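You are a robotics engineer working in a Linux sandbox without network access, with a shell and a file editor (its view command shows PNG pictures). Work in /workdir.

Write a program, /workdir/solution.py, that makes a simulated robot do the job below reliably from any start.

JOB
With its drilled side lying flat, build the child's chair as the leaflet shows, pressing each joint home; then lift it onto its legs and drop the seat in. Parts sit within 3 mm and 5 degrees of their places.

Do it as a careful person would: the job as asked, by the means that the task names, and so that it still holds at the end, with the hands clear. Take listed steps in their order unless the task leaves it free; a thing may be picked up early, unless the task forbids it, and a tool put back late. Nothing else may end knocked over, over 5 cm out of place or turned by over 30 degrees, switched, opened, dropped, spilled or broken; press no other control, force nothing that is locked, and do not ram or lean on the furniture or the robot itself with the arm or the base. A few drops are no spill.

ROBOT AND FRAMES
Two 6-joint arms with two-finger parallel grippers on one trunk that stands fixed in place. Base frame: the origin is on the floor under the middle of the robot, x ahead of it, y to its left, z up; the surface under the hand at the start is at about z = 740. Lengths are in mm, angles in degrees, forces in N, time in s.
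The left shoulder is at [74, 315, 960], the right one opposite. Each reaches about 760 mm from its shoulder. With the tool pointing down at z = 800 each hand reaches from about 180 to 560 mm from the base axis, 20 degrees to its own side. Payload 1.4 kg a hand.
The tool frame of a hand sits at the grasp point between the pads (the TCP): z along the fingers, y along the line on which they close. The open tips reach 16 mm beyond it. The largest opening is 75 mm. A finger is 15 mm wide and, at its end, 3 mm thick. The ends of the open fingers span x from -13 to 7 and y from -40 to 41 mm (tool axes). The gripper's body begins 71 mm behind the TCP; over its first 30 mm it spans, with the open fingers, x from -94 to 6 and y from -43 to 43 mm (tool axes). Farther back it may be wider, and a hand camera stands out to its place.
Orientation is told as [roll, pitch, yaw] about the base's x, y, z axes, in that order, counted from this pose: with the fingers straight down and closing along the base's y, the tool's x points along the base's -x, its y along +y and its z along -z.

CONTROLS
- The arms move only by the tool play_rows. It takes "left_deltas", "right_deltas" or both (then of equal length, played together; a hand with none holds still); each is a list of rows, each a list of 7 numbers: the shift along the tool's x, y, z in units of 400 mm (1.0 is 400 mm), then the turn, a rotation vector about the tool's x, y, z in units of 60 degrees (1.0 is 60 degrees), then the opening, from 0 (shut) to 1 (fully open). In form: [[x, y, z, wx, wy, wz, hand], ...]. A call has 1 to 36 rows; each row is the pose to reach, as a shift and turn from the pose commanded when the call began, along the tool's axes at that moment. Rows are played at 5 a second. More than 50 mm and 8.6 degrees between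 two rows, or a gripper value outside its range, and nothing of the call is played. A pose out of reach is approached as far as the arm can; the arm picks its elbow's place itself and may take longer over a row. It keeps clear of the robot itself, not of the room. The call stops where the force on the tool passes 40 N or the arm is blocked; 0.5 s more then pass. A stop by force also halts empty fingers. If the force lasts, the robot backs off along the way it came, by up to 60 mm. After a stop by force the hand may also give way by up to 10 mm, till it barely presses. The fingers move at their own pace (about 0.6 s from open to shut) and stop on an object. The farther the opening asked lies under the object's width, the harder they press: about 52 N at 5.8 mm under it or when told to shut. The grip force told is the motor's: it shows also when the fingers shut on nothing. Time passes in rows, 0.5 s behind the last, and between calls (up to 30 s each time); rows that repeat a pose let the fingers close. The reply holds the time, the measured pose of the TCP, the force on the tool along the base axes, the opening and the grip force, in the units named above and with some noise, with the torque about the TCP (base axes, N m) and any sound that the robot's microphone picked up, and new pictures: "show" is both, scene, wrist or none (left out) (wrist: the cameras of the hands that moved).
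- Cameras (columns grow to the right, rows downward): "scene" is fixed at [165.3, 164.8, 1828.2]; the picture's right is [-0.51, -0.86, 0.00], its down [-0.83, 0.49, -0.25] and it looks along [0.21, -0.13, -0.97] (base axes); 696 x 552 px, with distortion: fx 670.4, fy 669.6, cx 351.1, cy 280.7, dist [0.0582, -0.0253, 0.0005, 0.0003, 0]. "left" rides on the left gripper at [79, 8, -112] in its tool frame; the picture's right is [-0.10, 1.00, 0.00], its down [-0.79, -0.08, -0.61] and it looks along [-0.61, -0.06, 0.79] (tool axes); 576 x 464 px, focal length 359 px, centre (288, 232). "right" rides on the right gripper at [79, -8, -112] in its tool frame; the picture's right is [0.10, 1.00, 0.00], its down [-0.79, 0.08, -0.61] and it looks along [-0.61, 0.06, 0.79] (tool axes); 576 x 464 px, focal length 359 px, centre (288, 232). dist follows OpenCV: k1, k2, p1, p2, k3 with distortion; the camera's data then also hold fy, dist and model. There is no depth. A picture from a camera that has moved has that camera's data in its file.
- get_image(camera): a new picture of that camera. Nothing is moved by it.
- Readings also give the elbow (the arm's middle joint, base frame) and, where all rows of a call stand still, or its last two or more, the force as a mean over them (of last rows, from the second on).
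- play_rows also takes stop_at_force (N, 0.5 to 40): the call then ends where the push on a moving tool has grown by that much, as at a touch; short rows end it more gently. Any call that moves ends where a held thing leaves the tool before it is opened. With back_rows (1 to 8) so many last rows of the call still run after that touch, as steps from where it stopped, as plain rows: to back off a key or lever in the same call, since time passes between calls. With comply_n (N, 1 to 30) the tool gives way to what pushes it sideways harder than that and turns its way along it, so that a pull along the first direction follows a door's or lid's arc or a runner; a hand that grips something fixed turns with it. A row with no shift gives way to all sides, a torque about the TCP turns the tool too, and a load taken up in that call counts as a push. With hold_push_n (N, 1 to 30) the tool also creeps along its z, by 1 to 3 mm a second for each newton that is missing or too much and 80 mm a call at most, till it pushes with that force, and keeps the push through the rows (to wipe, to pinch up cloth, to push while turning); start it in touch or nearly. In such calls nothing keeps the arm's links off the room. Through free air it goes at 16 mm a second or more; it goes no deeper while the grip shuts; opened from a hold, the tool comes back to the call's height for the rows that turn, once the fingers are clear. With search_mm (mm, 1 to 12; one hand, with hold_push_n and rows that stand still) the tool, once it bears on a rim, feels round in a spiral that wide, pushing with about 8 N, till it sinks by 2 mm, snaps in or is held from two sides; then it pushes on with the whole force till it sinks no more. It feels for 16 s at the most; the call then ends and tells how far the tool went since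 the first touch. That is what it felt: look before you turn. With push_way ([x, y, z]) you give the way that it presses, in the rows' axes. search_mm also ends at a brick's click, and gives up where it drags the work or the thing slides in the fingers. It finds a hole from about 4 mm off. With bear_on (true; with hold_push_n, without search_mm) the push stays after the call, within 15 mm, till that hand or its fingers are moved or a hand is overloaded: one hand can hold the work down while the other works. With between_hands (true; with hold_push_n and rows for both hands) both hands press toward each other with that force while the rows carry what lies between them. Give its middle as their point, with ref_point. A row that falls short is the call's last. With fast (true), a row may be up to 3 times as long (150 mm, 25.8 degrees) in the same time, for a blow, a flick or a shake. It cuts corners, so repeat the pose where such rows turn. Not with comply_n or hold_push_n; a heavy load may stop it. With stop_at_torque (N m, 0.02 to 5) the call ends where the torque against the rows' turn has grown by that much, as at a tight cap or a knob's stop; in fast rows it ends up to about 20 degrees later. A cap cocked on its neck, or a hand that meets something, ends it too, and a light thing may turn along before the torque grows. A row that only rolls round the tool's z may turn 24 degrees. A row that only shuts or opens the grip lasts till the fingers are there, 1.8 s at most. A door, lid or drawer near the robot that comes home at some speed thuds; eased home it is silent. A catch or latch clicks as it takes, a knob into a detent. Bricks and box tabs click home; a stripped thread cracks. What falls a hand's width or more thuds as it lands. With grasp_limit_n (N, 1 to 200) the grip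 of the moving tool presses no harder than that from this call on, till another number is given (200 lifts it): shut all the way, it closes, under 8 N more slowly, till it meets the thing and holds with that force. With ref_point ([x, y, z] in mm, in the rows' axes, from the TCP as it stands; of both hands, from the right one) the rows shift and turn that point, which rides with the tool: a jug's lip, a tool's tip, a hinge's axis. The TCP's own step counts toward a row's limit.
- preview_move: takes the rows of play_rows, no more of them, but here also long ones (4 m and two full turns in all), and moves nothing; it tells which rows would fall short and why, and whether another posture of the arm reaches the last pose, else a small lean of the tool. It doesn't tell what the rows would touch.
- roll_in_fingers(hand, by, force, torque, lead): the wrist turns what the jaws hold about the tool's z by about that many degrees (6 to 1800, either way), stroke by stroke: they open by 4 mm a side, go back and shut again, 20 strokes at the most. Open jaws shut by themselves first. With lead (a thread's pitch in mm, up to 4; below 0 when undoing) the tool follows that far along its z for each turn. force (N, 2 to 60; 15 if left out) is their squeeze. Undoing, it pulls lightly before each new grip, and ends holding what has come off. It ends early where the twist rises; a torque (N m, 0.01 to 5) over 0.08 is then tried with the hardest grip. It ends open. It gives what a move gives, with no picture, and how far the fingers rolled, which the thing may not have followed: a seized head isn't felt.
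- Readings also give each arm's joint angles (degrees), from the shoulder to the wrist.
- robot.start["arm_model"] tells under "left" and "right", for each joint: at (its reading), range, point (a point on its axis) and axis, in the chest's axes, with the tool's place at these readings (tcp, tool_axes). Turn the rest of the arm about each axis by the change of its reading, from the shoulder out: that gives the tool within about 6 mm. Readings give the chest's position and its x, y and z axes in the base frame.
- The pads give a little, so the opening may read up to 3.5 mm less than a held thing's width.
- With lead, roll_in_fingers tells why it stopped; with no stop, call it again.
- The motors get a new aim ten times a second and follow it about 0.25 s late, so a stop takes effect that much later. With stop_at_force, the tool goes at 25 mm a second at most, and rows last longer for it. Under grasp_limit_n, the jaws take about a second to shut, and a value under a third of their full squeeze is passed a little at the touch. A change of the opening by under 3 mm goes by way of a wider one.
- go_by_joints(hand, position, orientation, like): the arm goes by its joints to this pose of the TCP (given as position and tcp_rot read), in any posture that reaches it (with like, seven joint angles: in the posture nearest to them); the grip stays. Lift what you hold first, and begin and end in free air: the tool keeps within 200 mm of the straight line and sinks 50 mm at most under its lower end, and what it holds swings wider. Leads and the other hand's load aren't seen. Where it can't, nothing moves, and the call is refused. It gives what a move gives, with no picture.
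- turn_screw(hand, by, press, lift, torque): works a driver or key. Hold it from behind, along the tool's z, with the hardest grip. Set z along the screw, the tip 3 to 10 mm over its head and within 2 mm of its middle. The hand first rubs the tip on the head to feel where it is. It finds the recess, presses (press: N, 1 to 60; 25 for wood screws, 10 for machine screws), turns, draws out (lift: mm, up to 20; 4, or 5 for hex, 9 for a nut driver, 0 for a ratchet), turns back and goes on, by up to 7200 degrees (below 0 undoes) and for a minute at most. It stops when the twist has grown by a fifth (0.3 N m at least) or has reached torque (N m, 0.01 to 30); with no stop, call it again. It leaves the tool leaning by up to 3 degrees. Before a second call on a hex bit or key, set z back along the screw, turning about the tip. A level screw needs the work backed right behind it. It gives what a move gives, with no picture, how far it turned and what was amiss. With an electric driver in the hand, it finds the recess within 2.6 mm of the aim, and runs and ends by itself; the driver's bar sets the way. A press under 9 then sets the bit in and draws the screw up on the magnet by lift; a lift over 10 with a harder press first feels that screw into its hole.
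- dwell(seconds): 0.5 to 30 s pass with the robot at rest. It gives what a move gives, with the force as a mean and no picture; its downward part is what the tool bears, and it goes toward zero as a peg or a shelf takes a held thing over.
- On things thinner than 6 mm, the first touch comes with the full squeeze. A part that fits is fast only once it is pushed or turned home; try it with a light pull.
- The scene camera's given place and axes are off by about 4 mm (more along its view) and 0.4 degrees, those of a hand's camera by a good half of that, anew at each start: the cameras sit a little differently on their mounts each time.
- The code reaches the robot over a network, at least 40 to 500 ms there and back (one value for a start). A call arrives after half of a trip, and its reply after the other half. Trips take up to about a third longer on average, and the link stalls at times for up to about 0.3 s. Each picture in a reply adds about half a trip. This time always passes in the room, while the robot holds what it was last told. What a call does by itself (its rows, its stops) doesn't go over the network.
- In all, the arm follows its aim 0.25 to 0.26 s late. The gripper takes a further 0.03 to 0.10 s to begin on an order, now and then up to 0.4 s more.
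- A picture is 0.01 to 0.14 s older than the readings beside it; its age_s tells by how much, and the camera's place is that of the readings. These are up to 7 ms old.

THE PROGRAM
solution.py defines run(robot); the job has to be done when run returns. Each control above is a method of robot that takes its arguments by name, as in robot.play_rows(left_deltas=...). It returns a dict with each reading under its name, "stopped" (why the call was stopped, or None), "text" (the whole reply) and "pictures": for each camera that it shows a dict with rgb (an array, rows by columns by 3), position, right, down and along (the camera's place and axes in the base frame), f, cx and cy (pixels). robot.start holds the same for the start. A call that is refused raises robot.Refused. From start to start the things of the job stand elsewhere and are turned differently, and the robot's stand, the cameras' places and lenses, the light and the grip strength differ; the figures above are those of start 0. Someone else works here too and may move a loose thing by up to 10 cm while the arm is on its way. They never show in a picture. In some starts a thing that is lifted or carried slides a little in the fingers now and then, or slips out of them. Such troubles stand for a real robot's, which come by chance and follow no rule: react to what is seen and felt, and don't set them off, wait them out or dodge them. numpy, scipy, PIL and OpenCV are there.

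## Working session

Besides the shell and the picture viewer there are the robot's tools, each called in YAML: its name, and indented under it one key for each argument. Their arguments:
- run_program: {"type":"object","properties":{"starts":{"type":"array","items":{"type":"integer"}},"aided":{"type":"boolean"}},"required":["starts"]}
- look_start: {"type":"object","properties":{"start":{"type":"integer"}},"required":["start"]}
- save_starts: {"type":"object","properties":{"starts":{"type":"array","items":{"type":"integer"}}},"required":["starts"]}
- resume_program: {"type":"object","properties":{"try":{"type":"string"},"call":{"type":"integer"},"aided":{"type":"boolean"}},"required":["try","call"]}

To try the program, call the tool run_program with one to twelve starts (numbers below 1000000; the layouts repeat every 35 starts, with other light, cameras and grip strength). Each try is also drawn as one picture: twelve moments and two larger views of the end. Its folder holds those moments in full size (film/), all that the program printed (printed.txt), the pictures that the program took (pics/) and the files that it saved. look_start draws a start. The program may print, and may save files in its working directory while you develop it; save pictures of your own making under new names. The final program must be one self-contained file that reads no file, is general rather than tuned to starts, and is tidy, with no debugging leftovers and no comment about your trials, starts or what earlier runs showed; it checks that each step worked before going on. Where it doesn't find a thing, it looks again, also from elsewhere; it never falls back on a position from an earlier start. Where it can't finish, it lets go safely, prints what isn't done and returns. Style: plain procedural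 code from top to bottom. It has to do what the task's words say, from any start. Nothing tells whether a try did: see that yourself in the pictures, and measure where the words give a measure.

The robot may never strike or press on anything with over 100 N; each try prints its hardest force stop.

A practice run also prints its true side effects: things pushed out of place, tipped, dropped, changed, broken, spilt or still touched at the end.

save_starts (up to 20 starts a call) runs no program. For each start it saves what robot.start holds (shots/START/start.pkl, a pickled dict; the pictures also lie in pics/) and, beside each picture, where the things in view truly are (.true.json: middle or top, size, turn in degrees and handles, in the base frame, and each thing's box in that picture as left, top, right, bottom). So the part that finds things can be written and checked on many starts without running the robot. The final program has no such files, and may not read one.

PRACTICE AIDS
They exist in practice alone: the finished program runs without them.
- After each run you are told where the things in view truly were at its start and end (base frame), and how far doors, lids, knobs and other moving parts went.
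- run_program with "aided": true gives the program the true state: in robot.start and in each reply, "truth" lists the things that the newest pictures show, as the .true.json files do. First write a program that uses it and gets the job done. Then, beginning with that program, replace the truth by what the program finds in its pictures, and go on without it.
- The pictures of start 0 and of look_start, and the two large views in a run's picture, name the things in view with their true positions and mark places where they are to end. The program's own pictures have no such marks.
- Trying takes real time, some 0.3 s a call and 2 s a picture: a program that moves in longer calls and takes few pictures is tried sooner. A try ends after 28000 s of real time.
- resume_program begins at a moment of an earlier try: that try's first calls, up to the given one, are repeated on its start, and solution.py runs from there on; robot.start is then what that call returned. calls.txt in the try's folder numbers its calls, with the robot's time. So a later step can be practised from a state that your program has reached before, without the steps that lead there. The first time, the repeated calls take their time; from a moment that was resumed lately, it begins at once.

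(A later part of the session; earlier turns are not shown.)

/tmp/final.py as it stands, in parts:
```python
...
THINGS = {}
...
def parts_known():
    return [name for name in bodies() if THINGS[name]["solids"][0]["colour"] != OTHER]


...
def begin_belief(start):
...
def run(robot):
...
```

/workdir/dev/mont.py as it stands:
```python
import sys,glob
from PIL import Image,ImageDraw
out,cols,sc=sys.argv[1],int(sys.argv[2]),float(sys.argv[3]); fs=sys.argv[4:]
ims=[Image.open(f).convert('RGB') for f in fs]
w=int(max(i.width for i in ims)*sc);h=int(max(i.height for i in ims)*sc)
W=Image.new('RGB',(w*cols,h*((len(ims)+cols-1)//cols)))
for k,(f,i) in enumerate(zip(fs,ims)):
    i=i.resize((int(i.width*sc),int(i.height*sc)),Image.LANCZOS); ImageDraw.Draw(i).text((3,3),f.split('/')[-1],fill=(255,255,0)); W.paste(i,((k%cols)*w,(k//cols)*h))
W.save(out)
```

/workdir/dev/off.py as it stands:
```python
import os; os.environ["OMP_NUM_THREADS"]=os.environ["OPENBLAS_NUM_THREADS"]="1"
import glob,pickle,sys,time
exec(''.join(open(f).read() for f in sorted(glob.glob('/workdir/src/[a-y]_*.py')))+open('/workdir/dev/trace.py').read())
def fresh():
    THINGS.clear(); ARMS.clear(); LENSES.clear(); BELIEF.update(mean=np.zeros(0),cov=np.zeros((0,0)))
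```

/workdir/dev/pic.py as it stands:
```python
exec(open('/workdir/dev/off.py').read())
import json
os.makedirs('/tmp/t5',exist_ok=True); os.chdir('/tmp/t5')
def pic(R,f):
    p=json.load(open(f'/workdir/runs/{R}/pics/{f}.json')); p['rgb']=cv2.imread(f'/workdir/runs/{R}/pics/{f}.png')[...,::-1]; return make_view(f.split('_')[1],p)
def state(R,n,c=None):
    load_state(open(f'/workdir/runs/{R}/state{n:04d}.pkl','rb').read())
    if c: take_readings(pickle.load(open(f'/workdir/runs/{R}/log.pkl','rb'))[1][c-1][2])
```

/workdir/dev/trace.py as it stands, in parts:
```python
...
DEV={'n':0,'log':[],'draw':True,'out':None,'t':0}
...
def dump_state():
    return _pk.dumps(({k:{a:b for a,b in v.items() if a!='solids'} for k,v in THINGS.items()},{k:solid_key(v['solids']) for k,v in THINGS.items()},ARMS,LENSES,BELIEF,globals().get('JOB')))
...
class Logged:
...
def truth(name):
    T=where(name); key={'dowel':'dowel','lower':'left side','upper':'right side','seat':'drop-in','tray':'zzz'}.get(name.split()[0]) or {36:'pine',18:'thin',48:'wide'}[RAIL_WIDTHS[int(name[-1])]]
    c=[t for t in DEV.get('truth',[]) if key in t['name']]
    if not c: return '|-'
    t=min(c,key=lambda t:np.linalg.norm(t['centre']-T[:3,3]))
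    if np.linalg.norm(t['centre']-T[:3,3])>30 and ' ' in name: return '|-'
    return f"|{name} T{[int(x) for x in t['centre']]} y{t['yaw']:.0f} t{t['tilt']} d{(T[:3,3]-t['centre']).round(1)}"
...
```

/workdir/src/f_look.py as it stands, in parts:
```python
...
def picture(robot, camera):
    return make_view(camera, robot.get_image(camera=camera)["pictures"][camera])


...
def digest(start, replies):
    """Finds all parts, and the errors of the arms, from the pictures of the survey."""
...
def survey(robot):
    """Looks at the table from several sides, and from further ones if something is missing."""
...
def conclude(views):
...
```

```bash
cd /workdir && ls runs/*/survey.pkl | wc -l && python3 - <<'F'
import pickle,glob
for p in sorted(glob.glob('runs/*/survey.pkl')):
    if p.split('/')[1][:3] in ('032','035','033','034'):
        start,out=pickle.load(open(p,'rb'))
        print(p, 'truth' in out[0], round(float(__import__('numpy').degrees(__import__('numpy').arcsin(-start['pictures']['scene']['along'][2])))))
start,out=pickle.load(open('runs/032_start2033/survey.pkl','rb'))
for r in out[:3]:
    print([(t['name'],[int(x) for x in t['centre']]) for t in r['truth'] if 'thin' in t['name']])
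F
grep -n "rail 3" runs/032_start2033/notes.txt | head -30; cat src/i_run.py
```

```text
105
runs/032_start1008/survey.pkl True 79
runs/032_start2030/survey.pkl True 73
runs/032_start2031/survey.pkl True 24
runs/032_start2032/survey.pkl True 42
runs/032_start2033/survey.pkl True 70
runs/032_start2034/survey.pkl True 78
runs/032_start2035/survey.pkl True 71
runs/032_start2036/survey.pkl True 75
runs/032_start2037/survey.pkl True 71
runs/032_start60/survey.pkl True 80
runs/035_start21/survey.pkl True 47
runs/035_start27/survey.pkl True 46
runs/035_start3010/survey.pkl True 26
runs/035_start3025/survey.pkl True 52
runs/035_start4/survey.pkl True 53
[]
[]
[]
74:[41s c8]     cand rail 3 [ 380.94 -304.22  749.  ] -0.13 1.3 11467.89 0.76
275:[439s c132]   view 73 right 8 rail 3:0.62
277:[442s c133]   view 74 right 8 rail 3:0.61 dowel 0:0.63
361:[630s c190] plan rail 3 right 1.79 17 [ 0.82  0.   -0.57] [-11.   0.   0.] [  3.  20. 139.  32. -53.  73.] [ -1.  17. 152. -28.   1.   1.]
362:[648s c193]   view 102 right 7 rail 3:0.56
364:[651s c194]   view 103 right 7 rail 3:0.62
367:[656s c196] grasped rail 3 17.0 |-
368:[658s c197]   view 104 right 7 rail 3:0.34
369:[658s c197] NOT SLID rail 3
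371:[667s c198]   view 105 right 7 lower:0.58 rail 3:0.54
372:[667s c198] NOT SLID rail 3
373:[676s c199]   view 106 left 11 rail 3:0.41
374:[676s c199] SLID rail 3 [np.float64(0.76)]
375:[676s c199]   view 107 left 11 rail 3:0.76
377:[681s c200]   view 108 right 9 lower:0.68 rail 3:0.03
378:[681s c201]   view 109 left 10 rail 3:0.25
379:[681s c201] SLID rail 3 [np.float64(0.49), np.float64(0.08), np.float64(0.53), np.float64(-0.05), np.float64(0.54), np.float64(0.05), np.float64(0.54)]
380:[681s c201]   view 110 left 10 rail 3:0.80
383:[688s c202]   view 111 right 6 rail 1:0.54 rail 3:0.59
384:[688s c203]   view 112 left 10 rail 3:0.26
385:[688s c203] SLID rail 3 [np.float64(0.63), np.float64(0.1), np.float64(0.41), np.float64(-0.03), np.float64(0.43), np.float64(0.01), np.float64(0.44)]
386:[688s c203]   view 113 left 10 rail 3:0.66
388:[688s c203] SETBACK fit_rail (3,) the right arm cannot bring rail 3 to its place
390:[706s c207]   view 114 right 5 rail 3:0.48
391:[706s c207] NOT SLID rail 3
398:[721s c213]   view 116 scene 19 rail 3:0.52
399:[721s c213] plan rail 3 right 2.08 17 [ 0.82  0.   -0.57] [-11.   0.   0.] [  4.  20. 139.  32. -53.  73.] [ -1.  18. 150. -28.   1.   1.]
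405:[735s c217] grasped rail 3 17.0 |-
406:[738s c218]   view 119 right 7 rail 3:0.63
408:[749s c220]   view 120 right 7 lower:0.67 tray:0.15 rail 3:0.77
# ---------------------------------------------------------------- the whole job

TRIES = 6


def reachable(hand, poses):
    """The first of these poses to which a hand can take what it holds."""
    around = obstacles(hand, parked=True)
    for T in poses:
        tools = [holding_at(hand, None, shift(0, 0, z) @ T) for z in (0, 45)]
        if drawn_back(hand, tools[0]) is not None and all(
                strain(hand, P) < 1 and crowding(hand, P, around, ARMS[hand]["gap"] + SPARE) < np.inf for P in tools):
            return T
    raise Mishap(f"the {hand} hand finds no place for what it holds")


def put_back(robot, hand):
    """Returns what a hand holds to where it came from, or lays it near there."""
    name, (base, S) = ARMS[hand]["holds"], ARMS[hand]["source"]
    if apart(where(name), where(base) @ S)[0] < 15:
        release(robot, hand, base)
        return
    glide(robot, hand, shift(0, 0, 35) @ where(hand), pace=8)
    park(robot, PARTNER[hand])
    if base is None:
        moves = RANDOM.normal(size=(600, 3)) * np.linspace((10, 10, 0.1), (200, 200, 2), 600)
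        if name == "seat":
            spots = (S @ pose(rot(2, yaw)) @ tipped_about((48, 0, -9), dip) for dip in (0, 10, 20) for yaw in moves[:, 2])
        else:
            spots = free_spots(name, (shift(x, y, 0) @ pose(rot(2, yaw) @ S[:3, :3], S[:3, 3]) for x, y, yaw in moves), 15)
        set_down(robot, hand, reachable(hand, itertools.chain([S], spots)))
        return
    if is_dowel(name):
        S = inv(where(base)) @ reachable(hand, (where(base) @ S @ turn for turn in turns(24)))
    mate(robot, hand, base, S, [(0, 0, -20)], 26 if base.startswith("rail") else 16)
    release(robot, hand, base)


def empty_hand(robot, hand):
    """Puts back what a hand still holds, or notes that it is gone, and gets the fingers clear."""
    arm = ARMS[hand]
    if has_lost(hand):
        attach(arm["holds"], None)
        THINGS[arm["holds"]]["lost"] = True
        arm.update(holds=None, burden=NO_BURDEN)
    if arm["holds"]:
        put_back(robot, hand)
    arm["bias"] = np.zeros(6)
    if clearance(hand, arm["q"], obstacles(hand), 18) < 18:
        if arm["opening"] == 0:
            set_jaws(robot, hand, arm["gap"] + 12)
        draw_back(robot, hand)


def persist(robot, step, *arguments):
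    """Does a step; where it goes amiss, takes stock and tries again. Tells whether it got done."""
    note('STEP', step.__name__, arguments)  #DEV
    for JOB["setbacks"] in range(TRIES):
        try:
            if JOB["setbacks"]:
                for hand in SIDE:
                    empty_hand(robot, hand)
            if JOB["setbacks"] or any(thing["suspect"] for thing in THINGS.values()):
                note('REVIEW', [n for n in THINGS if THINGS[n]["suspect"]])  #DEV
                review(robot)
            step(robot, *arguments)
            checkpoint(step.__name__)  #DEV
            return True
        except (Mishap, robot.Refused) as trouble:
            print(f"Setback: {trouble}.")
            note('SETBACK', step.__name__, arguments, trouble); checkpoint('setback')  #DEV
    return False


def stand_back(robot):
    """Puts down what the hands still hold and takes them out of the way."""
    for move, hand in itertools.product((empty_hand, empty_hand, park), SIDE):
        try:
            move(robot, hand)
        except (Mishap, robot.Refused) as trouble:
            print(f"While standing back: {trouble}.")


def run(robot):
    stages = [("lay out the drilled side", lay_out_side, [()]),
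              ("put six dowels in it", fit_dowel, [(k, False) for k in (5, 4, 1, 3, 0, 2)]),
              ("press on the seat rails", fit_rail, [(0,), (1,)]),
              ("press on the stretchers", fit_rail, [(2,), (3,)]),
              ("press on the back rails", fit_rail, [(5,), (4,)]),
              ("put six dowels in the rails", fit_dowel, [(k, True) for k in (5, 4, 1, 3, 0, 2)]),
              ("put on the second side", fit_upper, [()]),
              ("press its joints home", press_joints, [()]),
              ("lift the chair onto its legs", stand_up, [()]),
              ("drop the seat in", drop_seat_in, [()])]
    try:
        survey(robot)
    except (Mishap, robot.Refused) as trouble:
        print(f"Not done: the whole job ({trouble}).")
        return
    try:
        while stages and all(persist(robot, stages[0][1], *arguments) for arguments in stages[0][2]):
            stages.pop(0)
    finally:
        stand_back(robot)
    undone = [words for words, _, _ in stages] + ["press home a joint that was heard to come apart"] * HEARD["pop"]
    print("Not done: " + "; ".join(undone) + "." if undone else "The chair stands, with its seat in.")
```

```bash
cd /workdir && sed -n 1,260p src/h_build.py
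```

```text
# ---------------------------------------------------------------- the drilled side


def frame_grasps():
    """Grasps from above, across the pale rail or a leg of a side frame, about where it balances."""
    spots = [(abs(y + 23) / 30, (-28, y, 1), np.pi / 2, 36) for y in (-38, -23, -8)] + [(0.5, (-64, y, 1), 0, 28) for y in (-96, 96)]
    return [(cost + abs(lean) / 150, tool_pose(point, yaw + flip, lean * DEG) @ shift(0, 0, -10), width)
            for cost, point, yaw, width in spots for flip in (0, np.pi) for lean in range(-50, 51, 10)]


def awkwardness(T):
    """Nothing if the arms reach all joints of a side frame at this pose."""
    far = np.linalg.norm((apply(T, (*HOLES[5], 0)) - shoulder("right"))[:2])
    near = max(380, JOB["edge"] + 140)
    return max(0, far - 555) / 30 + max(0, near - T[0, 3]) / 12 + max(0, T[0, 3] - 430) / 20 + max(0, abs(heading(T)) / DEG - 8) / 6


def lay_out_side(robot):
    """Brings the drilled side, feet first, to where the arms reach all its holes."""
    while awkwardness(where("lower")) > 0.5:
        now = where("lower")
        spots = [pose(rot(2, yaw * DEG), (x, now[1, 3] + y, TABLE + 9))
                 for x in range(380, 441, 12) for y in range(-48, 49, 8) for yaw in (0, 3, -3, 7, -7, 12, -12, 18, -18, 25, -25)]
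        spots = list(free_spots("lower", [T for T in spots if awkwardness(T) < awkwardness(now) - 0.4], 9))
        station = [(awkwardness(T) + abs(heading(T)) + cost, T)
                   for cost, some in ((0, free_spots("lower", spots, 20)), (0.4, spots)) for T in some]
        plan = choose(SIDE, "lower", frame_grasps(), [station, [(0, now)]], 40)
        if plan is NO_PLAN:
            return
        carry(robot, plan)


# ---------------------------------------------------------------- dowels


def rail_place(k):
    return shift(*HOLES[k], 119)


def socket(k, top):
    """The part that has a hole, a dowel's pose in it, and its depth."""
    return (f"rail {k}", shift(0, 0, 104), 26) if top else ("lower", shift(*HOLES[k], 15), 14)


def dowel_in(hole):
    base, S, _ = hole
    return next((name for name in bodies() if is_dowel(name) and THINGS[name]["parent"] == base
                 and apart(THINGS[name]["T"], S)[0] < 20), None)


def dowel_grasps(source):
    """Grasps near the top of a dowel, and the poses that it may be taken to have. Of a lying one, x points down."""
    if source[2, 2] > 0.7:
        return ([(abs(lean - 25) / 60, tool_pose((0, 0, 18), 0, lean * DEG) @ shift(0, 0, -8), 8) for lean in range(-5, 66, 10)],
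                [source @ S for S in turns(24)])
    tools = [tool_pose((0, 0, 0), 0, lean * DEG) for lean in range(45, 96, 10)]
    level = pose(rot(2, np.arctan2(source[1, 2], source[0, 2])) @ rot(1, np.pi / 2), source[:3, 3])
    return [(0, shift(*(2.5, 0, 12) - apply(G, (7, 0, 16))) @ G, 8) for G in tools], [level, level @ pose(rot(0, np.pi))]


def plan_dowel(name, source, hole):
    grasps, sources = dowel_grasps(source)
    plans = []
    for hand in SIDE:
        stations = [[(0.3 * abs(wrapped(heading(T) - bearing(hand, T[:3, 3]))) * T[2, 2], T) for T in poses]
                    for poses in (sources, [where(hole[0]) @ hole[1] @ S for S in turns(24)])]
        plans.append(choose([hand], name, grasps, stations, 48))
    return min(plans, key=lambda plan: plan["cost"])


def check_standing(robot, name, nearer, view):
    """Makes sure that a dowel or a rail shows where it was stood, in this view or from elsewhere."""
    shares = [track(view).get(name, -1)]
    for hand, swerve, dip in ((nearer, 0.5, 45), (PARTNER[nearer], 0, 30), (nearer, -0.6, 30)):
        if max(shares) < 0.45:
            park(robot, PARTNER[hand])
            other = look_at(robot, hand, apply(where(name), (0, 0, 14 if is_dowel(name) else 110)), 170, swerve, dip * DEG)
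            shares.append(track(other).get(name, -1) if other else -1)
    note('placed', shares, truth(name), truth('lower'))  #DEV
    if 0 <= max(shares) < 0.45:
        attach(name, None)
        raise missed(name)


def move_dowel(robot, name, hole):
    base, _, depth = hole
    plan = plan_dowel(name, where(name), hole)
    if plan is NO_PLAN:
        raise Mishap(f"no arm can take {name} to its hole")
    relabel(name, inv(where(name)) @ plan["poses"][0])
    S = inv(where(base)) @ plan["poses"][1]
    hand = grasp(robot, plan)
    lift(robot, hand, 45)
    mate(robot, hand, base, S, [(0, 0, -20)], depth)
    press(robot, hand, where(name)[:3, 3], 8)
    reply = release(robot, hand, base)
    put(name, S, spread(0.3, 0.5), base)
    loosen("lower", lying(2.5, 0.8))
    check_standing(robot, name, hand, view_in(reply, hand))


def fit_dowel(robot, k, top):
    """Puts a dowel in a hole; one that no arm can take there goes by way of another hole."""
    hole = socket(k, top)
    if dowel_in(hole):
        return
    spare = [name for name in bodies() if is_dowel(name) and THINGS[name]["parent"] in ("tray", None)]
    if not spare:
        raise Mishap("a dowel is missing")
    name = min(spare, key=lambda name: (THINGS[name]["parent"] == "tray", where(name)[0, 3] + where(name)[1, 3] / 10))
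    direct = plan_dowel(name, where(name), hole)["cost"]
    if direct > 1.8:
        stops = [socket(j, top) for j in range(6) if j != k and not dowel_in(socket(j, top))]
        relays = cheapest_first((max(plan_dowel(name, where(name), stop)["cost"],
                                     plan_dowel(name, where(stop[0]) @ stop[1], hole)["cost"]), stop) for stop in stops)
        if relays and relays[0][0] < direct - 0.6:
            move_dowel(robot, name, relays[0][1])
    move_dowel(robot, name, hole)


# ---------------------------------------------------------------- rails


def rail_grasps(name, heights, leans):
    """Grasps across a lying rail. The leans are those of the tool once the rail stands."""
    half = THINGS[name]["solids"][0]["corners"].max(0)
    flat = int(abs(where(name)[2, 1]) > 0.7)
    return [(abs(z) / 400, turns(4)[flat] @ tool_pose((min(0, half[flat] - 20), 0, z), 0, lean * DEG, roll), 2 * half[1 - flat])
            for z in heights for lean in leans for roll in (0, np.pi)]


def either_way(T, cost=0.0):
    return [(cost, T @ S) for S in turns(2)]


def plan_squaring(k, T, share=1.0):
    """Takes a rail that stands at the pose T by its top and turns it by this share of the way into line."""
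    grasps = [(abs(lean) / 100 + 0.1 * (n % 2), tool_pose((0, 0, 102), n * np.pi / 2, lean * DEG), (18, RAIL_WIDTHS[k])[n % 2])
              for n in range(4) for lean in range(-60, 71, 10)]
    place = where("lower") @ rail_place(k)
    yaw = heading(inv(place) @ T)
    ends = [(0.2 * abs(turn), place @ pose(rot(2, yaw + share * turn))) for turn in wrapped(np.array([0, np.pi]) - yaw)]
    return choose(SIDE, f"rail {k}", grasps, [[(0, T)], ends], 0)


def plan_standing(k, sources):
    """A rail may be stood out of line, if it could be turned back even from a little farther."""
    grasps = rail_grasps(f"rail {k}", (-60, -30, 0, 30, 60, 90), range(35, 116, 10))
    place = where("lower") @ rail_place(k)
    stands = either_way(place)
    for yaw in np.r_[-75:0:15, 15:91:15] * DEG:
        stands += either_way(place @ pose(rot(2, yaw)), 0.7 + plan_squaring(k, place @ pose(rot(2, 1.06 * yaw)))["cost"])
    sources = [option for cost, T in sources for option in either_way(T, cost)]
    return choose(SIDE, f"rail {k}", grasps, [cheapest_first(stands), sources], 50)


def plan_rail_laying(name, spot):
    grasps = [(cost, S @ G, width) for cost, G, width in rail_grasps(name, (-90, -50, 0, 50, 90), range(60, 121, 15)) for S in turns(2)
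              if (where(name) @ S)[2, :3] @ G[:3, 2] < 0]
    return choose(SIDE, name, grasps, [[(0, spot)], [(0, where(name))]], 40)


def slip_on_dowel(robot, hand, S):
    mate(robot, hand, "lower", shift(0, 0, 7) @ S, [(0, 0, -110)], 19, [(0, 0, z) for z in (-130, -114)])


def leave_rail(robot, hand, k):
    """Lets go of a rail on its dowel. Till it has snapped home it may lean and turn."""
    name, reply = f"rail {k}", release(robot, hand, "lower")
    put(name, rail_place(k) @ pose(rot(2, heading(THINGS[name]["T"]))), spread((0.5, 0.5, 0.4), (0.15, 0.15, 3)), "lower")
    THINGS[name]["fast"] = HEARD["snap"]
    if not HEARD["snap"]:
        loosen(name, spread(0.7, 3.5), where(name) @ shift(0, 0, -110))
    loosen("lower", lying(2.5, 0.8))
    seen = sees(view_in(reply, hand), name)
    note('left', HEARD, untwist(inv(rail_place(k)) @ THINGS[name]["T"]) / spread(1, 1), truth(name), truth('lower'))  #DEV
    if not seen:
        raise missed(name)


def askew(name):
    return abs(wrapped(heading(inv(where("lower")) @ where(name)), np.pi))


def shift_rail(robot, k, gap, gain):
    name = f"rail {k}"
    now = where(name)
    spots = (pose(rot(2, yaw) @ now[:3, :3], (x, y, now[2, 3]))
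             for x, y, yaw in RANDOM.uniform((250, -600, -np.pi), (650, 400, np.pi), (6000, 3)))
    lay_handier(robot, name, free_spots(name, spots, gap), plan_rail_laying, lambda sources: plan_standing(k, sources), gain)


def stand_rail(robot, k):
    """Stands a rail on its dowel. If it is in line it is pressed home, else let go of before it can snap."""
    name = f"rail {k}"
    plan = plan_standing(k, [(0, where(name))])
    if plan["cost"] > 3.3:
        shift_rail(robot, k, 18, 0.8)
        plan = plan_standing(k, [(0, where(name))])
    if plan is NO_PLAN:
        beside = cheapest_first((apart(where(f"rail {j}"), where(name))[0], j) for j in range(6)
                                if j != k and not rides_on(f"rail {j}", "lower"))
        if beside and JOB["setbacks"]:
            shift_rail(robot, beside[0][1], 35, -np.inf)
        raise Mishap(f"no arm can take {name} to its dowel")
    relabel(name, inv(where(name)) @ plan["poses"][1])
    S = inv(where("lower")) @ plan["poses"][0]
    hand = grasp(robot, plan)
    settle(hand, plan["G"])
    lift(robot, hand, 50)
    HEARD["snap"] = False
    slip_on_dowel(robot, hand, S)
    if askew(name) < 2 * DEG:
        ease(robot, hand, holding_at(hand, "lower", S), pace=5)
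        snap_home(robot, hand, where(name)[:3, 3], (8, 13))
    leave_rail(robot, hand, k)


def square_rail(robot, k):
    """Takes a standing rail by its top, turns it in line with the leg and presses it home.
    One that has given trouble is first lifted off and put on its dowel anew."""
    name = f"rail {k}"
    if JOB["setbacks"]:
        loosen(name, spread(0, 3), where(name) @ shift(0, 0, -110))
        check_standing(robot, name, "right", picture(robot, "scene"))
    plan, back = plan_squaring(k, where(name)), inv(where("lower"))
    if plan is NO_PLAN:
        plan = plan_squaring(k, where(name), 0.3)
    loosen(name, spread(0, (1.5, 1.5, 1)), where(name) @ shift(0, 0, -110))
    HEARD["snap"] = False
    hand = grasp(robot, plan)
    S = back @ plan["poses"][1]
    ARMS[hand]["burden"] = heft(hand)
    glide(robot, hand, shift(0, 0, 5) @ where(hand))
    if THINGS[name]["presses"]:
        loosen(name, spread(0.5, 2.5), where(hand))
        glide(robot, hand, shift(0, 0, 35) @ where(hand))
        slip_on_dowel(robot, hand, S)
    for _ in range(3):
        if not HEARD["snap"]:
            reply = ease(robot, hand, holding_at(hand, "lower", shift(0, 0, 6) @ S), "wrist", pace=10)
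            loosen("lower", lying(1.5, 0.5))
            check_hold(hand, view_in(reply, hand))
            note('twisted', untwist(inv(where("lower") @ S) @ where(name)) / spread(1, 1), truth(name), truth('lower'))  #DEV
            if askew(name) < 1.5 * DEG:
                ease(robot, hand, holding_at(hand, "lower", S), pace=5)
                snap_home(robot, hand, where(name)[:3, 3], (12, 20))
                break
    THINGS[name]["presses"] += 1
    leave_rail(robot, hand, k)


def in_place(name, S):
    distance, angle = apart(where(name), where("lower") @ S)
    return distance < 1.8 and angle < 2.5 * DEG


def fit_rail(robot, k):
    """A rail counts as home if it was heard to snap, or if it stands true after being pressed twice."""
    def home():
```

```bash
cd /workdir && python3 - <<'F'
import pickle,glob
start,out=pickle.load(open('runs/032_start2033/survey.pkl','rb'))
print(set(t['name'] for t in start['truth']))
for r in [start]+out:
    print([(t['name'][:14],[int(x) for x in t['centre']]) for t in r['truth'] if 'dowel' not in t['name'] and ('rail' in t['name'] or 'stret' in t['name'])])
s,log=pickle.load(open('runs/032_start2033/log.pkl','rb'))
last=None
for i,(k,kw,r) in enumerate(log[:200]):
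    c=[[int(x) for x in t['centre']] for t in r.get('truth',[]) if 'thin' in t['name'] and t['centre'][2]<752]
    if c and c!=last: print(i,r['time'],c); last=c
F
sed -n 55,80p runs/032_start2033/notes.txt
```

```text
{'pine seat rail', 'drop-in seat', 'chair dowel', 'left side frame'}
[('pine seat rail', [414, -204, 758]), ('pine seat rail', [418, -255, 758])]
[('pine seat rail', [414, -204, 758]), ('pine seat rail', [418, -255, 758])]
[('pine seat rail', [414, -204, 758]), ('pine seat rail', [418, -255, 758])]
[('pine seat rail', [414, -204, 758]), ('pine seat rail', [418, -255, 758])]
[('pine seat rail', [414, -204, 758]), ('pine seat rail', [418, -255, 758])]
[('pine seat rail', [414, -204, 758]), ('pine seat rail', [418, -255, 758])]
[('pine seat rail', [414, -204, 758]), ('pine seat rail', [418, -255, 758])]
[('pine seat rail', [414, -204, 758]), ('pine seat rail', [418, -255, 758])]
[('pine seat rail', [414, -204, 758]), ('pine seat rail', [418, -255, 758])]
[41s c8]   view 8 left 2 
[41s c8]   view 9 right 3 
[41s c8]   view 10 left 2 
[41s c8]   view 11 right 3 
[41s c8]   view 12 left 3 
[41s c8]   view 13 right 2 
[41s c8]   view 14 right 1 
[41s c8]   view 15 left 0 
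[41s c8]   view 16 left 0 
[41s c8]   view 17 right 0 
[41s c8]     cand tray [591.58 280.82 740.  ] -0.01 1.32 21270.05 0.88
[41s c8]     cand rail 4 [ 412.95 -394.    764.  ] 174.59 1.19 15803.68 0.53
[41s c8]     cand rail 4 [ 396.   -488.96  764.  ] 0.0 1.15 16969.0 0.64
[41s c8]     cand rail 5 [ 413.48 -394.    764.  ] 174.09 1.19 15847.69 0.53
[41s c8]     cand rail 0 [ 415.55 -254.08  758.  ] 177.0 1.07 16487.79 0.95
[41s c8]     cand rail 0 [ 411.95 -203.    758.  ] -0.17 1.06 20386.0 0.92
[41s c8]     cand rail 1 [ 415.14 -254.06  758.  ] 177.09 1.07 16244.69 0.93
[41s c8]     cand rail 2 [ 423.47 -346.    749.  ] 0.0 1.34 13858.68 0.71
[41s c8]     cand rail 2 [ 380.36 -304.15  749.  ] -0.29 1.3 11536.61 0.77
[41s c8]     cand rail 3 [ 380.94 -304.22  749.  ] -0.13 1.3 11467.89 0.76
[41s c8] plugs 0.97 0.02
[41s c8] tray [np.float64(0.6199844144570708), np.float64(0.3415094637313118)]
[41s c8] edge 238.0 [(940, -1200), (402, -760), (404, -700), (812, -140), (748, -120), (746, 0), (744, 140), (744, 280), (238, -900), (238, 474)] -676.0
[41s c8] STEP lay_out_side ()
[41s c8] plan lower right 1.0 17 [ 0.  0. -1.] [-28. -23.  11.] [ 47.  43.  96.  36.   1. -41.] [ 35.  63.  59.  54.   1. -48.]
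[80s c10]   view 18 right 2 
```

```bash
cd /workdir && python3 dev/mont.py v/m.png 2 0.8 runs/032_start2033/v102_right.jpg runs/032_start2033/v103_right.jpg runs/032_start2033/v073_right.jpg runs/032_start2033/v116_scene.jpg
```

```text
(no output)
```

View /workdir/v/m.png

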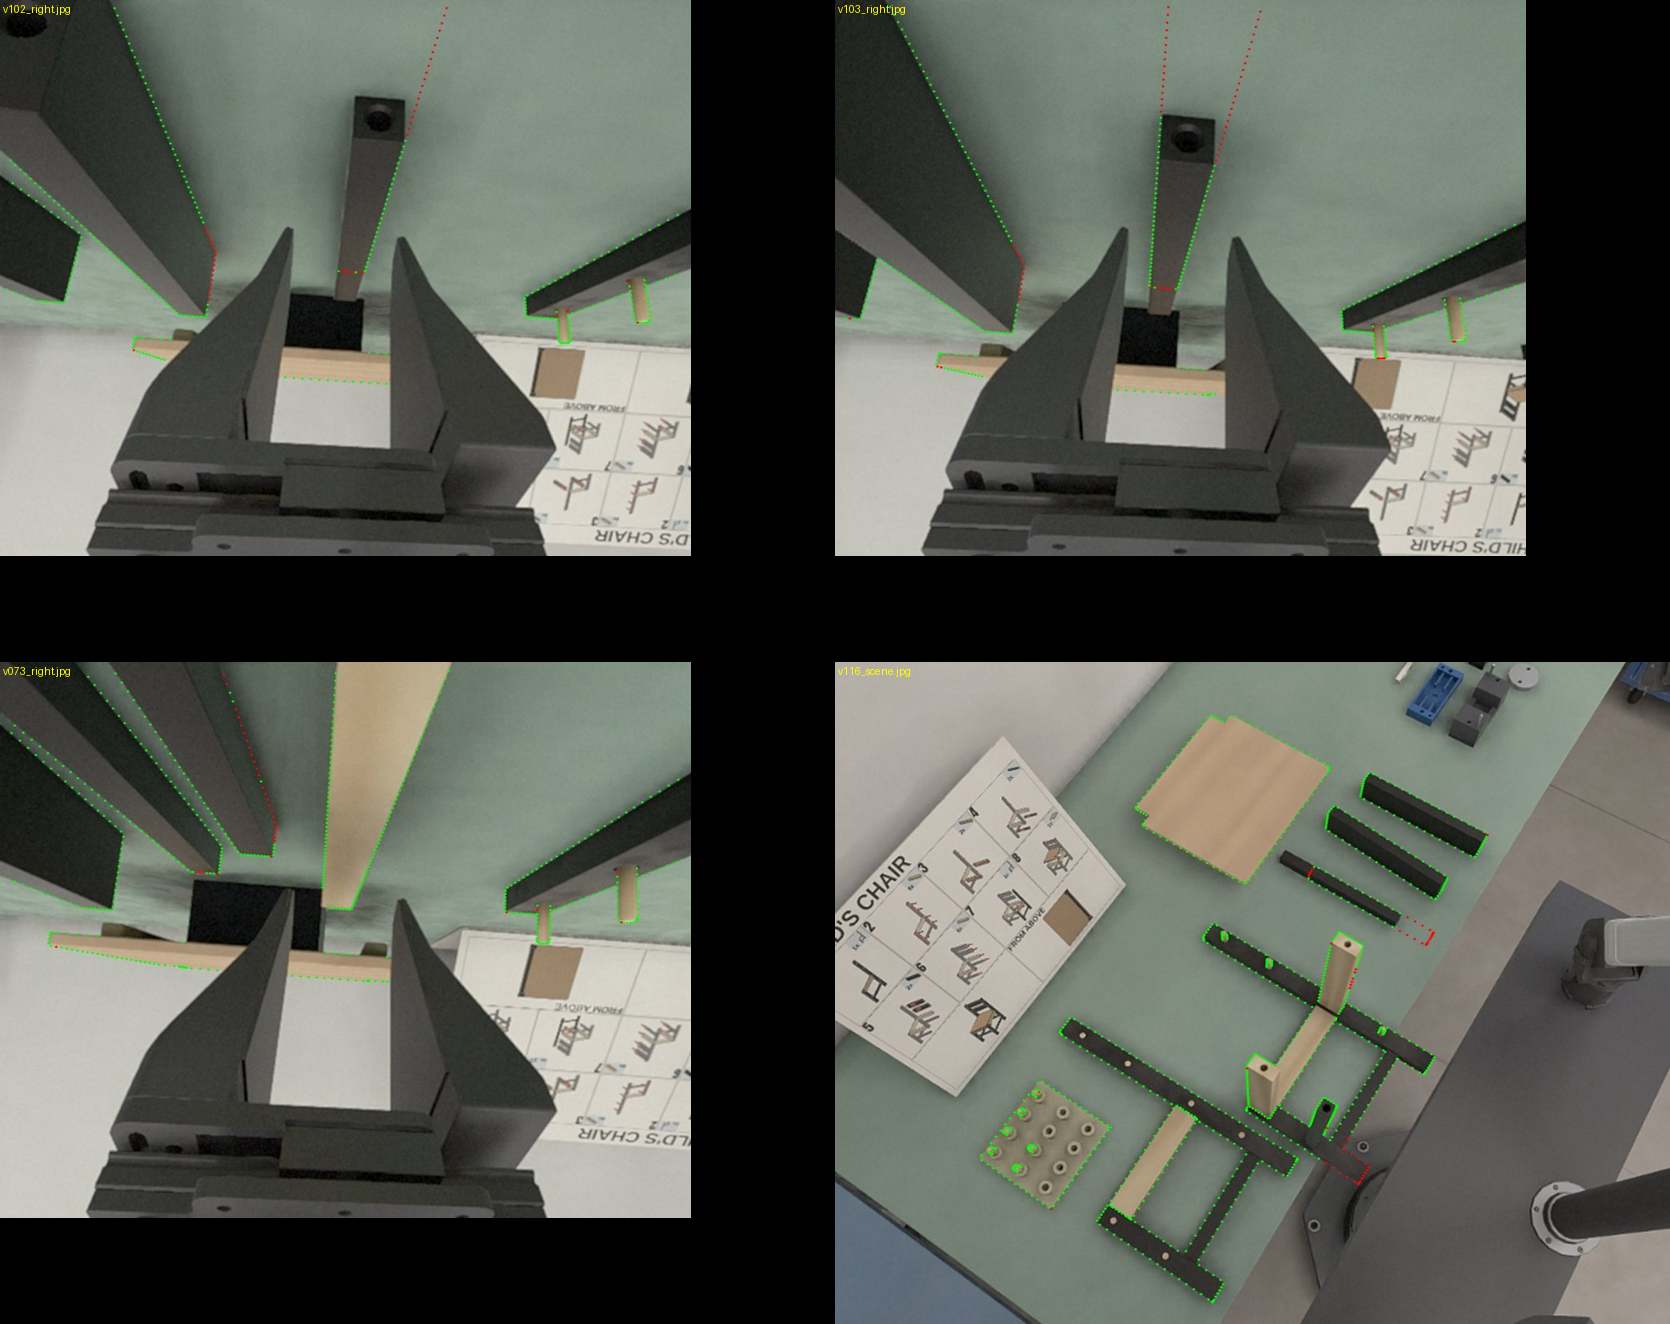

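```bash
cd /workdir && sed -n 272,364p runs/032_start2033/notes.txt | cut -c1-170
```

```text
[428s c130] CHECKPOINT fit_rail
[428s c130] STEP fit_rail (1,)
[428s c130] plan rail 1 right 1.5 17 [ 0.71  0.   -0.71] [-2.  0.  0.] [ 60.  21. 126.  28.  46. -87.] [ 12.  23. 151. -43.  11.  12.]
[439s c132]   view 73 right 8 rail 3:0.62
[442s c133] ease right [-0.64  0.08 -0.5 ] [-0.13  0.02  0.16 -0.19 -0.16 -0.03] bias [ 0.03  0.07 -0.01 -0.14  0.17 -0.02] F [-0.2  0.3 -1. ]
[442s c133]   view 74 right 8 rail 3:0.61 dowel 0:0.63
[442s c133] doubt [1.41 0.15 0.18]
[445s c134] ease right [0.58 0.64 0.07] [-0.04  0.08 -0.07 -0.12 -0.07  0.04] bias [ 0.04  0.06 -0.   -0.12  0.18 -0.02] F [-0.4  0.9 -0.1]
[446s c135] grasped rail 1 17.3 |rail 1 T[418, -255, 758] y-93 t90 d[-2.6 -0.6  0.1]
[449s c136]   view 75 right 7 rail 1:1.00
[449s c136] lifted |rail 1 T[418, -255, 806] y-93 t90 d[-2.5 -0.2  0.5] [ 416.04 -255.21  808.75] [ 2.   0.6 -1.6] (array([1.86, 0.  , 1.07]), np.float64(0.769824)) [ 0.1
[458s c138]   view 76 right 8 rail 1:1.00 rail 2:0.61
[464s c139]   view 77 left 10 rail 1:1.00
[467s c140] ease right [ 0.49 -1.81 -0.09] [-0.08  0.07  0.13 -0.05  0.32 -0.12] bias [ 0.07  0.03 -0.05 -0.1   0.04  0.03] F [-1.  -0.5 -1.7]
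[467s c140]   view 78 right 8 rail 1:1.00
[467s c141]   view 79 left 8 rail 1:0.92
[467s c141] look [-0.04 -1.44 -0.18] [0.25 0.37 0.53] |rail 1 T[356, -122, 899] y60 t1 d[-3.3 -0.2  0. ] |lower T[385, -26, 749] y-90 t0 d[-3.7  0.3  0.1]
[470s c142] ease right [-0.03  0.62  0.66] [ 0.2   0.01 -0.12  0.08  0.13  0.04] bias [-0.01  0.03 -0.   -0.13 -0.01  0.01] F [ 0.4  3.8 -0.8]
[470s c142]   view 80 right 8 rail 1:1.00
[470s c143]   view 81 left 8 rail 1:1.00
[470s c143] look [ 0.35 -0.04  0.79] [0.22 0.33 0.49] |rail 1 T[357, -122, 899] y60 t0 d[-4.2  0.8  1. ] |lower T[385, -26, 749] y-90 t0 d[-3.7  0.4  0.1]
[473s c144] ease right [-0.25 -0.65  0.02] [-0.01  0.   -0.04  0.19 -0.03  0.12] bias [-0.01  0.03 -0.   -0.13 -0.01  0.01] F [ 0.5 -1.3 -0.4]
[473s c144] entered [-0.38 -0.8   9.02] |rail 1 T[356, -123, 884] y60 t0 d[-3.5  1.   0.2]
[476s c145] ease right [ 0.24 -0.13  0.24] [-0.03 -0.04 -0.05  0.02 -0.02 -0.08] bias [-0.01  0.03 -0.   -0.13 -0.01  0.01] F [ 0.3  3.1 -1.7]
[476s c145] entered [ 0.19 -0.13 -1.76] |rail 1 T[357, -122, 873] y60 t0 d[-4.   0.5  0.4]
[479s c147]   view 82 right 8 
[479s c147] left {'snap': False, 'pop': False} [  0.72   0.44  -0.07   0.22   0.31 -28.17] |rail 1 T[356, -122, 869] y60 t0 d[-2.8  1.  -0.8] |lower T[385, -26, 749] y-90
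[479s c147] plan rail 1 right 0.25 17 [ 0.17  0.   -0.98] [  0.   0. 102.] [31. 13. 90. 67.  9. 60.] [32. 13. 90. 63.  6. 33.]
[496s c150]   view 83 right 10 
[499s c151] ease right [ 0.06 -0.02 -0.29] [ 0.01  0.23 -0.27  0.23  0.21 -0.03] bias [ 0.04 -0.    0.08 -0.18  0.12 -0.01] F [1.  0.4 0.7]
[499s c151]   view 84 right 10 
[499s c151] doubt [0.51 0.27 0.57]
[502s c152] ease right [-0.58  0.2  -0.5 ] [-0.08 -0.07  0.17 -0.13 -0.1  -0.02] bias [ 0.05  0.01  0.05 -0.17  0.13 -0.01] F [-0.2 -0.1  0. ]
[503s c153] grasped rail 1 17.3 |rail 1 T[356, -122, 869] y60 t0 d[-3.   0.4 -0.1]
[509s c155] ease right [ 0.66 -0.15 -0.2 ] [-0.06 -0.07  0.12 -0.25 -0.13  0.18] bias [ 0.05  0.01  0.05 -0.17  0.13 -0.01] F [-0.7  0.2 -1.9]
[509s c155]   view 85 right 12 rail 1:1.00
[509s c155] twisted [-0.68 -0.25  5.92  0.08  0.56 -0.69] |rail 1 T[356, -122, 874] y89 t0 d[-4.1  0.2  0.3] |lower T[385, -26, 749] y-90 t0 d[-3.7  0.1  0.2]
[511s c156] ease right [-0.78 -1.1   0.84] [-0.   -0.2   0.05  0.19 -0.02  0.07] bias [ 0.05  0.01  0.05 -0.17  0.13 -0.01] F [-1.5 -0.9 -1.5]
[514s c157]    >> heard: snap
[514s c157] press 12 [-1.17 -0.57  9.  ] [ 350.6  -122.59  966.99]
[519s c160]   view 86 right 14 
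[519s c160] left {'snap': True, 'pop': False} [-0.04 -0.2   0.   -0.01  0.   -0.01] |rail 1 T[355, -122, 868] y90 t0 d[-3.4 -0.1  0.4] |lower T[384, -27, 749] y-90 t0 d[-
[519s c160] CHECKPOINT fit_rail
[519s c160] STEP fit_rail (2,)
[519s c160] plan rail 2 right 1.27 17 [ 0.87  0.   -0.5 ] [-11.   0.   0.] [-58.  33. 115.  20. -28. -74.] [ -8.  24. 135. -14.  -3.  -6.]
[536s c161]   view 87 right 7 rail 5:0.58
[539s c162] ease right [-0.1  -0.07  0.14] [-0.02 -0.08  0.04 -0.03  0.15 -0.1 ] bias [ 0.05  0.03  0.04 -0.16  0.09  0.02] F [ 3.4  0.  -0.9]
[539s c162]   view 88 right 7 rail 5:0.59
[539s c162] doubt [0.76 0.11 0.21]
[542s c163] ease right [ 0.14 -0.26 -0.1 ] [ 0.07  0.06 -0.11  0.12  0.07  0.11] bias [ 0.04  0.02  0.06 -0.17  0.08  0.  ] F [ 1.1  0.2 -0.1]
[544s c164] grasped rail 2 17.0 |-
[546s c165]   view 89 right 7 rail 5:0.67 rail 2:1.00
[546s c165] lifted |- [ 421.1  -345.92  797.45] [-0.5 -0.6 -1.3] (array([5.61, 0.03, 9.35]), np.float64(0.384912)) [-0.04 -0.15  0.06]
[558s c167]   view 90 right 7 rail 2:1.00
[558s c167] hover [-41.21   1.65   0.14  -0.03  -0.7    0.51] |-
[561s c168] ease right [ 0.91 -0.13 -0.44] [ 0.05  0.03  0.08 -0.34  0.13  0.07] bias [ 0.03  0.01  0.03 -0.06  0.04 -0.02] F [ 1.6 -0.4 -1.2]
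[564s c169] ease right [1.14 0.93 0.47] [ 0.08  0.   -0.14  0.24 -0.1  -0.09] bias [ 0.03  0.01  0.03 -0.06  0.04 -0.02] F [ 0.9 -0.9 -0.7]
[564s c169] down [-0.47 -0.52 -1.4  -0.27  0.09 -0.11] |-
[567s c171]   view 91 right 8 
[567s c171] plan rail 2 right 0.59 17 [ 0.82  0.   -0.57] [-11.   0.  60.] [80. 22. 97. 42. 55. 75.] [-82.  45. 110.  28. -33.  78.]
[577s c172]   view 92 right 2 rail 4:0.56
[579s c173] ease right [-0.01 -0.52  0.21] [ 0.13  0.19 -0.45  0.32  0.13 -0.01] bias [ 0.01 -0.03  0.18 -0.26  0.04  0.  ] F [-0.3  1.3 -0.3]
[579s c173]   view 93 right 2 rail 4:0.59
[579s c173] doubt [0.2  0.13 0.5 ]
[583s c174] ease right [-0.85  0.07  0.39] [-0.02 -0.08  0.    0.05  0.1   0.08] bias [ 0.01 -0.02  0.18 -0.27  0.03 -0.01] F [ 0.4  1.9 -1.1]
[584s c175] grasped rail 2 17.0 |-
[586s c176]   view 94 right 2 rail 2:1.00
[586s c176] lifted |- [ 249.08 -603.37  807.4 ] [-0.3 -2.  -2.5] (array([43.08,  0.  , 43.99]), np.float64(0.384912)) [ 0.09 -0.01 -0.03]
[600s c178]   view 95 right 13 rail 2:1.00
[608s c179]   view 96 left 10 rail 2:1.00
[610s c180] ease right [-0.72 -1.28 -0.63] [ 0.19 -0.24  0.47 -0.06  0.09  0.43] bias [-0.05  0.06  0.03 -0.25 -0.   -0.15] F [0.4 0.  0. ]
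[610s c180]   view 97 right 14 rail 2:1.00
[610s c181]   view 98 left 10 rail 2:0.98
[610s c181] look [-1.08 -0.51 -0.66] [0.31 0.52 0.29] |- |lower T[384, -27, 749] y-90 t0 d[-3.5  0.8  0.3]
[613s c182] ease right [-0.73 -0.42 -0.38] [-0.   -0.06  0.13  0.06 -0.03  0.26] bias [-0.05  0.08 -0.01 -0.27  0.01 -0.24] F [-0.6 -0.4 -1.7]
[613s c182]   view 99 right 14 rail 2:1.00
[613s c183]   view 100 left 10 rail 2:1.00
[613s c183] look [-0.2  -0.74 -0.48] [0.26 0.46 0.26] |- |lower T[384, -27, 749] y-90 t0 d[-3.5  0.8  0.2]
[617s c184] ease right [0.16 0.1  0.27] [ 0.06 -0.12  0.16 -0.29  0.09 -0.1 ] bias [-0.05  0.08 -0.01 -0.27  0.01 -0.24] F [-0.9  1.5 -0.6]
[617s c184] entered [0.42 0.61 9.29] |-
[619s c185] ease right [ 0.12  0.22 -0.11] [ 0.09  0.12 -0.13  0.07  0.08  0.06] bias [-0.05  0.08 -0.01 -0.27  0.01 -0.24] F [-0.6  2.8  1.1]
[619s c185] entered [ 0.22  0.1  -2.1 ] |-
[622s c186] ease right [0.36 0.17 1.2 ] [ 0.05 -0.22  0.11 -0.3   0.11 -0.27] bias [-0.05  0.08 -0.01 -0.27  0.01 -0.24] F [ 0.4 -0.9  0.5]
[624s c187]    >> heard: snap
[624s c187] press 8 [0.24 0.71 7.01] [252.75  71.85 925.97]
[630s c190]   view 101 right 14 
[630s c190] left {'snap': True, 'pop': False} [-0.05 -0.03  0.23  0.01 -0.   -0.  ] |- |lower T[383, -27, 749] y-90 t0 d[-3.3  0.6  0.3]
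[630s c190] CHECKPOINT fit_rail
[630s c190] STEP fit_rail (3,)
[630s c190] plan rail 3 right 1.79 17 [ 0.82  0.   -0.57] [-11.   0.   0.] [  3.  20. 139.  32. -53.  73.] [ -1.  17. 152. -28.   1.   1.]
[648s c193]   view 102 right 7 rail 3:0.56
[651s c194] ease right [-0.54 -0.4   0.2 ] [-0.25 -0.17  0.09  0.03 -0.46 -0.28] bias [ 0.08  0.03  0.16 -0.28  0.16  0.07] F [ 1.6 -0.9 -0.2]
[651s c194]   view 103 right 7 rail 3:0.62
```

```bash
cd /workdir && head -30 dev/rr.py; grep -n "RANDOM =" src/*.py; grep -n "time\." src/*.py | head; ls runs/032_start2033/pics | head -8; ls runs/032_start2033/pics | wc -l; cat runs/032_start2033/pics/$(ls runs/032_start2033/pics | grep right.json | sed -n 5p); head -5 runs/032_start2033/calls.txt; diff -r src /tmp/src_030 | head -30; df -h /workdir | tail -1
```

```text
# replay of the vision for standing a rail: rr.py run:rail ...
exec(open('/workdir/dev/pic.py').read())
import re
_take=take_readings
def take_readings(r):
    if 'left_tcp_rot' in r: _take(r)
def call_pics(R,log):
    nums=sorted({f[:3] for f in os.listdir(f'/workdir/runs/{R}/pics')})[1:]
    calls=[i+1 for i,(k,kw,r) in enumerate(log) if k=='get_image' or kw.get('show','none')!='none']
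    assert len(nums)==len(calls),(R,len(nums),len(calls))
    return {c:[f[:-4] for f in os.listdir(f'/workdir/runs/{R}/pics') if f.startswith(n) and f.endswith('png')] for c,n in zip(calls,nums)}
def cases(R):
    out=[]; cur=None; cp=0; relayed=False
    for l in open(f'/workdir/runs/{R}/notes.txt'):
        m=re.match(r'\[\d+s c(\d+)\]',l)
        if not m: continue
        c=int(m[1])
        if 'CHECKPOINT' in l: cp=c; relayed=False
        if ' down [' in l or 'found again' in l: relayed=True
        m=re.search(r'plan (rail \d) (\w+) \S+ \d+ \[(.*?)\] \[(.*?)\]',l)
        if m:
            z=np.array(m[3].split(),float); o=np.array(m[4].split(),float)
            cur=dict(R=R,relayed=relayed,name=m[1],hand=m[2],c0=c,cp=cp,lean=np.degrees(np.arccos(-z[2])),z=o[2]) if o[2]!=102 else None
        if cur and 'grasped' in l:
            cur['cg']=c; m=re.search(r'T\[(.*?)\] y(\S+) t\S+ d\[(.*?)\]',l)
            if m: cur['at']=(np.array(eval(m[1]))+np.array(m[3].split(),float),float(m[2]))
        if cur and ' look ' in l: cur['c1']=c
        if cur and 'entered' in l: out.append(cur); cur=None
    return out
def true_of(name,T):
src/a_geometry.py:17:RANDOM = np.random.default_rng(0)
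000_left.json
000_left.png
000_right.json
000_right.png
000_scene.json
000_scene.png
001_left.json
001_left.png
372
{"position": [288.5, -536.3, 1136.6], "right": [-0.7643, 0.6309, -0.1338], "down": [0.4243, 0.648, 0.6326], "along": [0.4858, 0.4267, -0.7628], "f": 359.1, "cx": 288.0, "cy": 232.0, "age_s": 0.044}1 3.2 s play_rows
2 6.8 s play_rows
3 11.6 s play_rows
4 17.8 s play_rows
5 24.7 s play_rows
diff -r src/f_look.py /tmp/src_030/f_look.py
201c201
<                 [S @ pose(rot(0, flip)) for S in turns(4 if solids is RAILS[18] else 1) for flip in (0, np.pi)])
---
>                 [np.eye(4), pose(rot(0, np.pi))])
/dev/vda        252G   17G   65G  21% /
```

```bash
cd /workdir && cp -r src /tmp/src_032 && cat > dev/replay.py <<'F'
# replays a logged run with the sources of that time and records the edge points of each view
import os; os.environ["OMP_NUM_THREADS"]=os.environ["OPENBLAS_NUM_THREADS"]="1"
import glob,pickle,sys,time,json
from PIL import Image
exec(''.join(open(f).read() for f in sorted(glob.glob('/tmp/src_032/[a-y]_*.py')))+open('/workdir/dev/trace.py').read())
cv2.setNumThreads(1)
R=sys.argv[1]; D=f'/workdir/runs/{R}'; os.makedirs('/tmp/rp/'+R,exist_ok=True); os.chdir('/tmp/rp/'+R)
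start,log=pickle.load(open(D+'/log.pkl','rb'))
files=os.listdir(D+'/pics'); nums=sorted({f[:3] for f in files})[1:]
calls=[i for i,(k,kw,r) in enumerate(log) if k=='get_image' or kw.get('show','none')!='none']
pics={c:[f[:-4] for f in files if f.startswith(n) and f.endswith('png')] for c,n in zip(calls,nums)}
class End(BaseException): pass
class Rep:
    class Refused(Exception): pass
    i=0
    def __getattr__(s,k):
        def f(**kw):
            if Rep.i>=len(log) or log[Rep.i][0]!=k or log[Rep.i][1].get('show')!=kw.get('show'): Rep.i+=10000; raise End
            r=dict(log[Rep.i][2],pictures={p[4:]:dict(json.load(open(f'{D}/pics/{p}.json')),rgb=np.array(Image.open(f'{D}/pics/{p}.png').convert('RGB')),file=p) for p in pics.get(Rep.i,[])})
            Rep.i+=1; return r
        return f
Rep.start=start
REC=[]
_mv=make_view
def make_view(camera,picture):
    v=_mv(camera,picture); v['file']=picture.get('file'); return v
_tr=track
def track(view,names=None):
    st=dump_state() if Rep.i>8 else None
    sh=_tr(view,names)
    if st and Rep.i>8:
        open(f"s{DEV['n']:03d}.pkl",'wb').write(st); REC.append((DEV['n'],view['file'],sys._getframe(1).f_code.co_name,sh))
    return sh
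DEV['draw']=False
t0=time.time()
try: run(Logged(Rep()))
except End: pass
pickle.dump(REC,open('rec.pkl','wb')); print(R,Rep.i%10000,len(log),len(REC),time.time()-t0)
F
(for r in 2033 2032 2030; do python3 dev/replay.py 032_start$r; done > /tmp/rp1.txt 2>&1 &) 
cat > dev/t5.py <<'F'
exec(open('/workdir/dev/off.py').read())
cv2.setNumThreads(1)
DEV['draw']=False
for s in sys.argv[1:]:
    os.makedirs('/tmp/t5/'+s,exist_ok=True); os.chdir('/tmp/t5/'+s); DEV['out']=None; DEV['n']=0
    fresh(); t0=time.time(); start,out=pickle.load(open(f'/workdir/runs/{s}/survey.pkl','rb')); DEV['truth']=sum([r.get('truth',[]) for r in out],[])
    begin_belief(start)
    try:
        views=digest(start,out); lost=[n for n,t in THINGS.items() if t['lost']]
        if not lost: conclude(views)
    except Mishap as e: print(s,'MISHAP',e); continue
    res={}
    for n in parts_known():
        if 'dowel' not in n and n!='tray':
            t=truth(n); res[n]='-' if t=='|-' else round(float(np.linalg.norm(np.array(t.split('d[')[1][:-1].split(),float))))
    sh=track(views[0])
    print(s,round(time.time()-t0),'views',DEV['n'],'lost',lost,' '.join(f"{n[0]+n[-1]}:{res.get(n,'-')}/{sh.get(n,-1):.2f}" for n in parts_known() if 'dowel' not in n),flush=True)
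F
python3 dev/t5.py 035_start3010 035_start3025 035_start21 035_start27; cat /tmp/rp1.txt
```

```text
035_start3010 79 views 35 lost [] st:13/0.98 lr:6/0.97 ur:-/0.96 ty:-/0.76 r4:-/1.00 r5:-/1.00 r0:6/1.00 r1:4/0.92 r2:-/1.00 r3:-/1.00
035_start3025 36 views 18 lost [] st:15/0.99 lr:8/0.97 ur:-/0.97 ty:-/0.98 r4:-/0.66 r5:-/0.99 r0:9/0.86 r1:9/0.84 r2:-/0.98 r3:-/0.98
035_start21 37 views 18 lost [] st:18/1.00 lr:13/1.00 ur:12/0.89 ty:-/0.83 r4:13/0.95 r5:14/0.87 r0:13/-1.00 r1:11/0.71 r2:14/1.00 r3:14/1.00
035_start27 39 views 18 lost [] st:13/0.86 lr:4/1.00 ur:-/0.92 ty:-/0.96 r4:-/1.00 r5:6/-1.00 r0:5/-1.00 r1:5/-1.00 r2:6/-1.00 r3:8/-1.00
```

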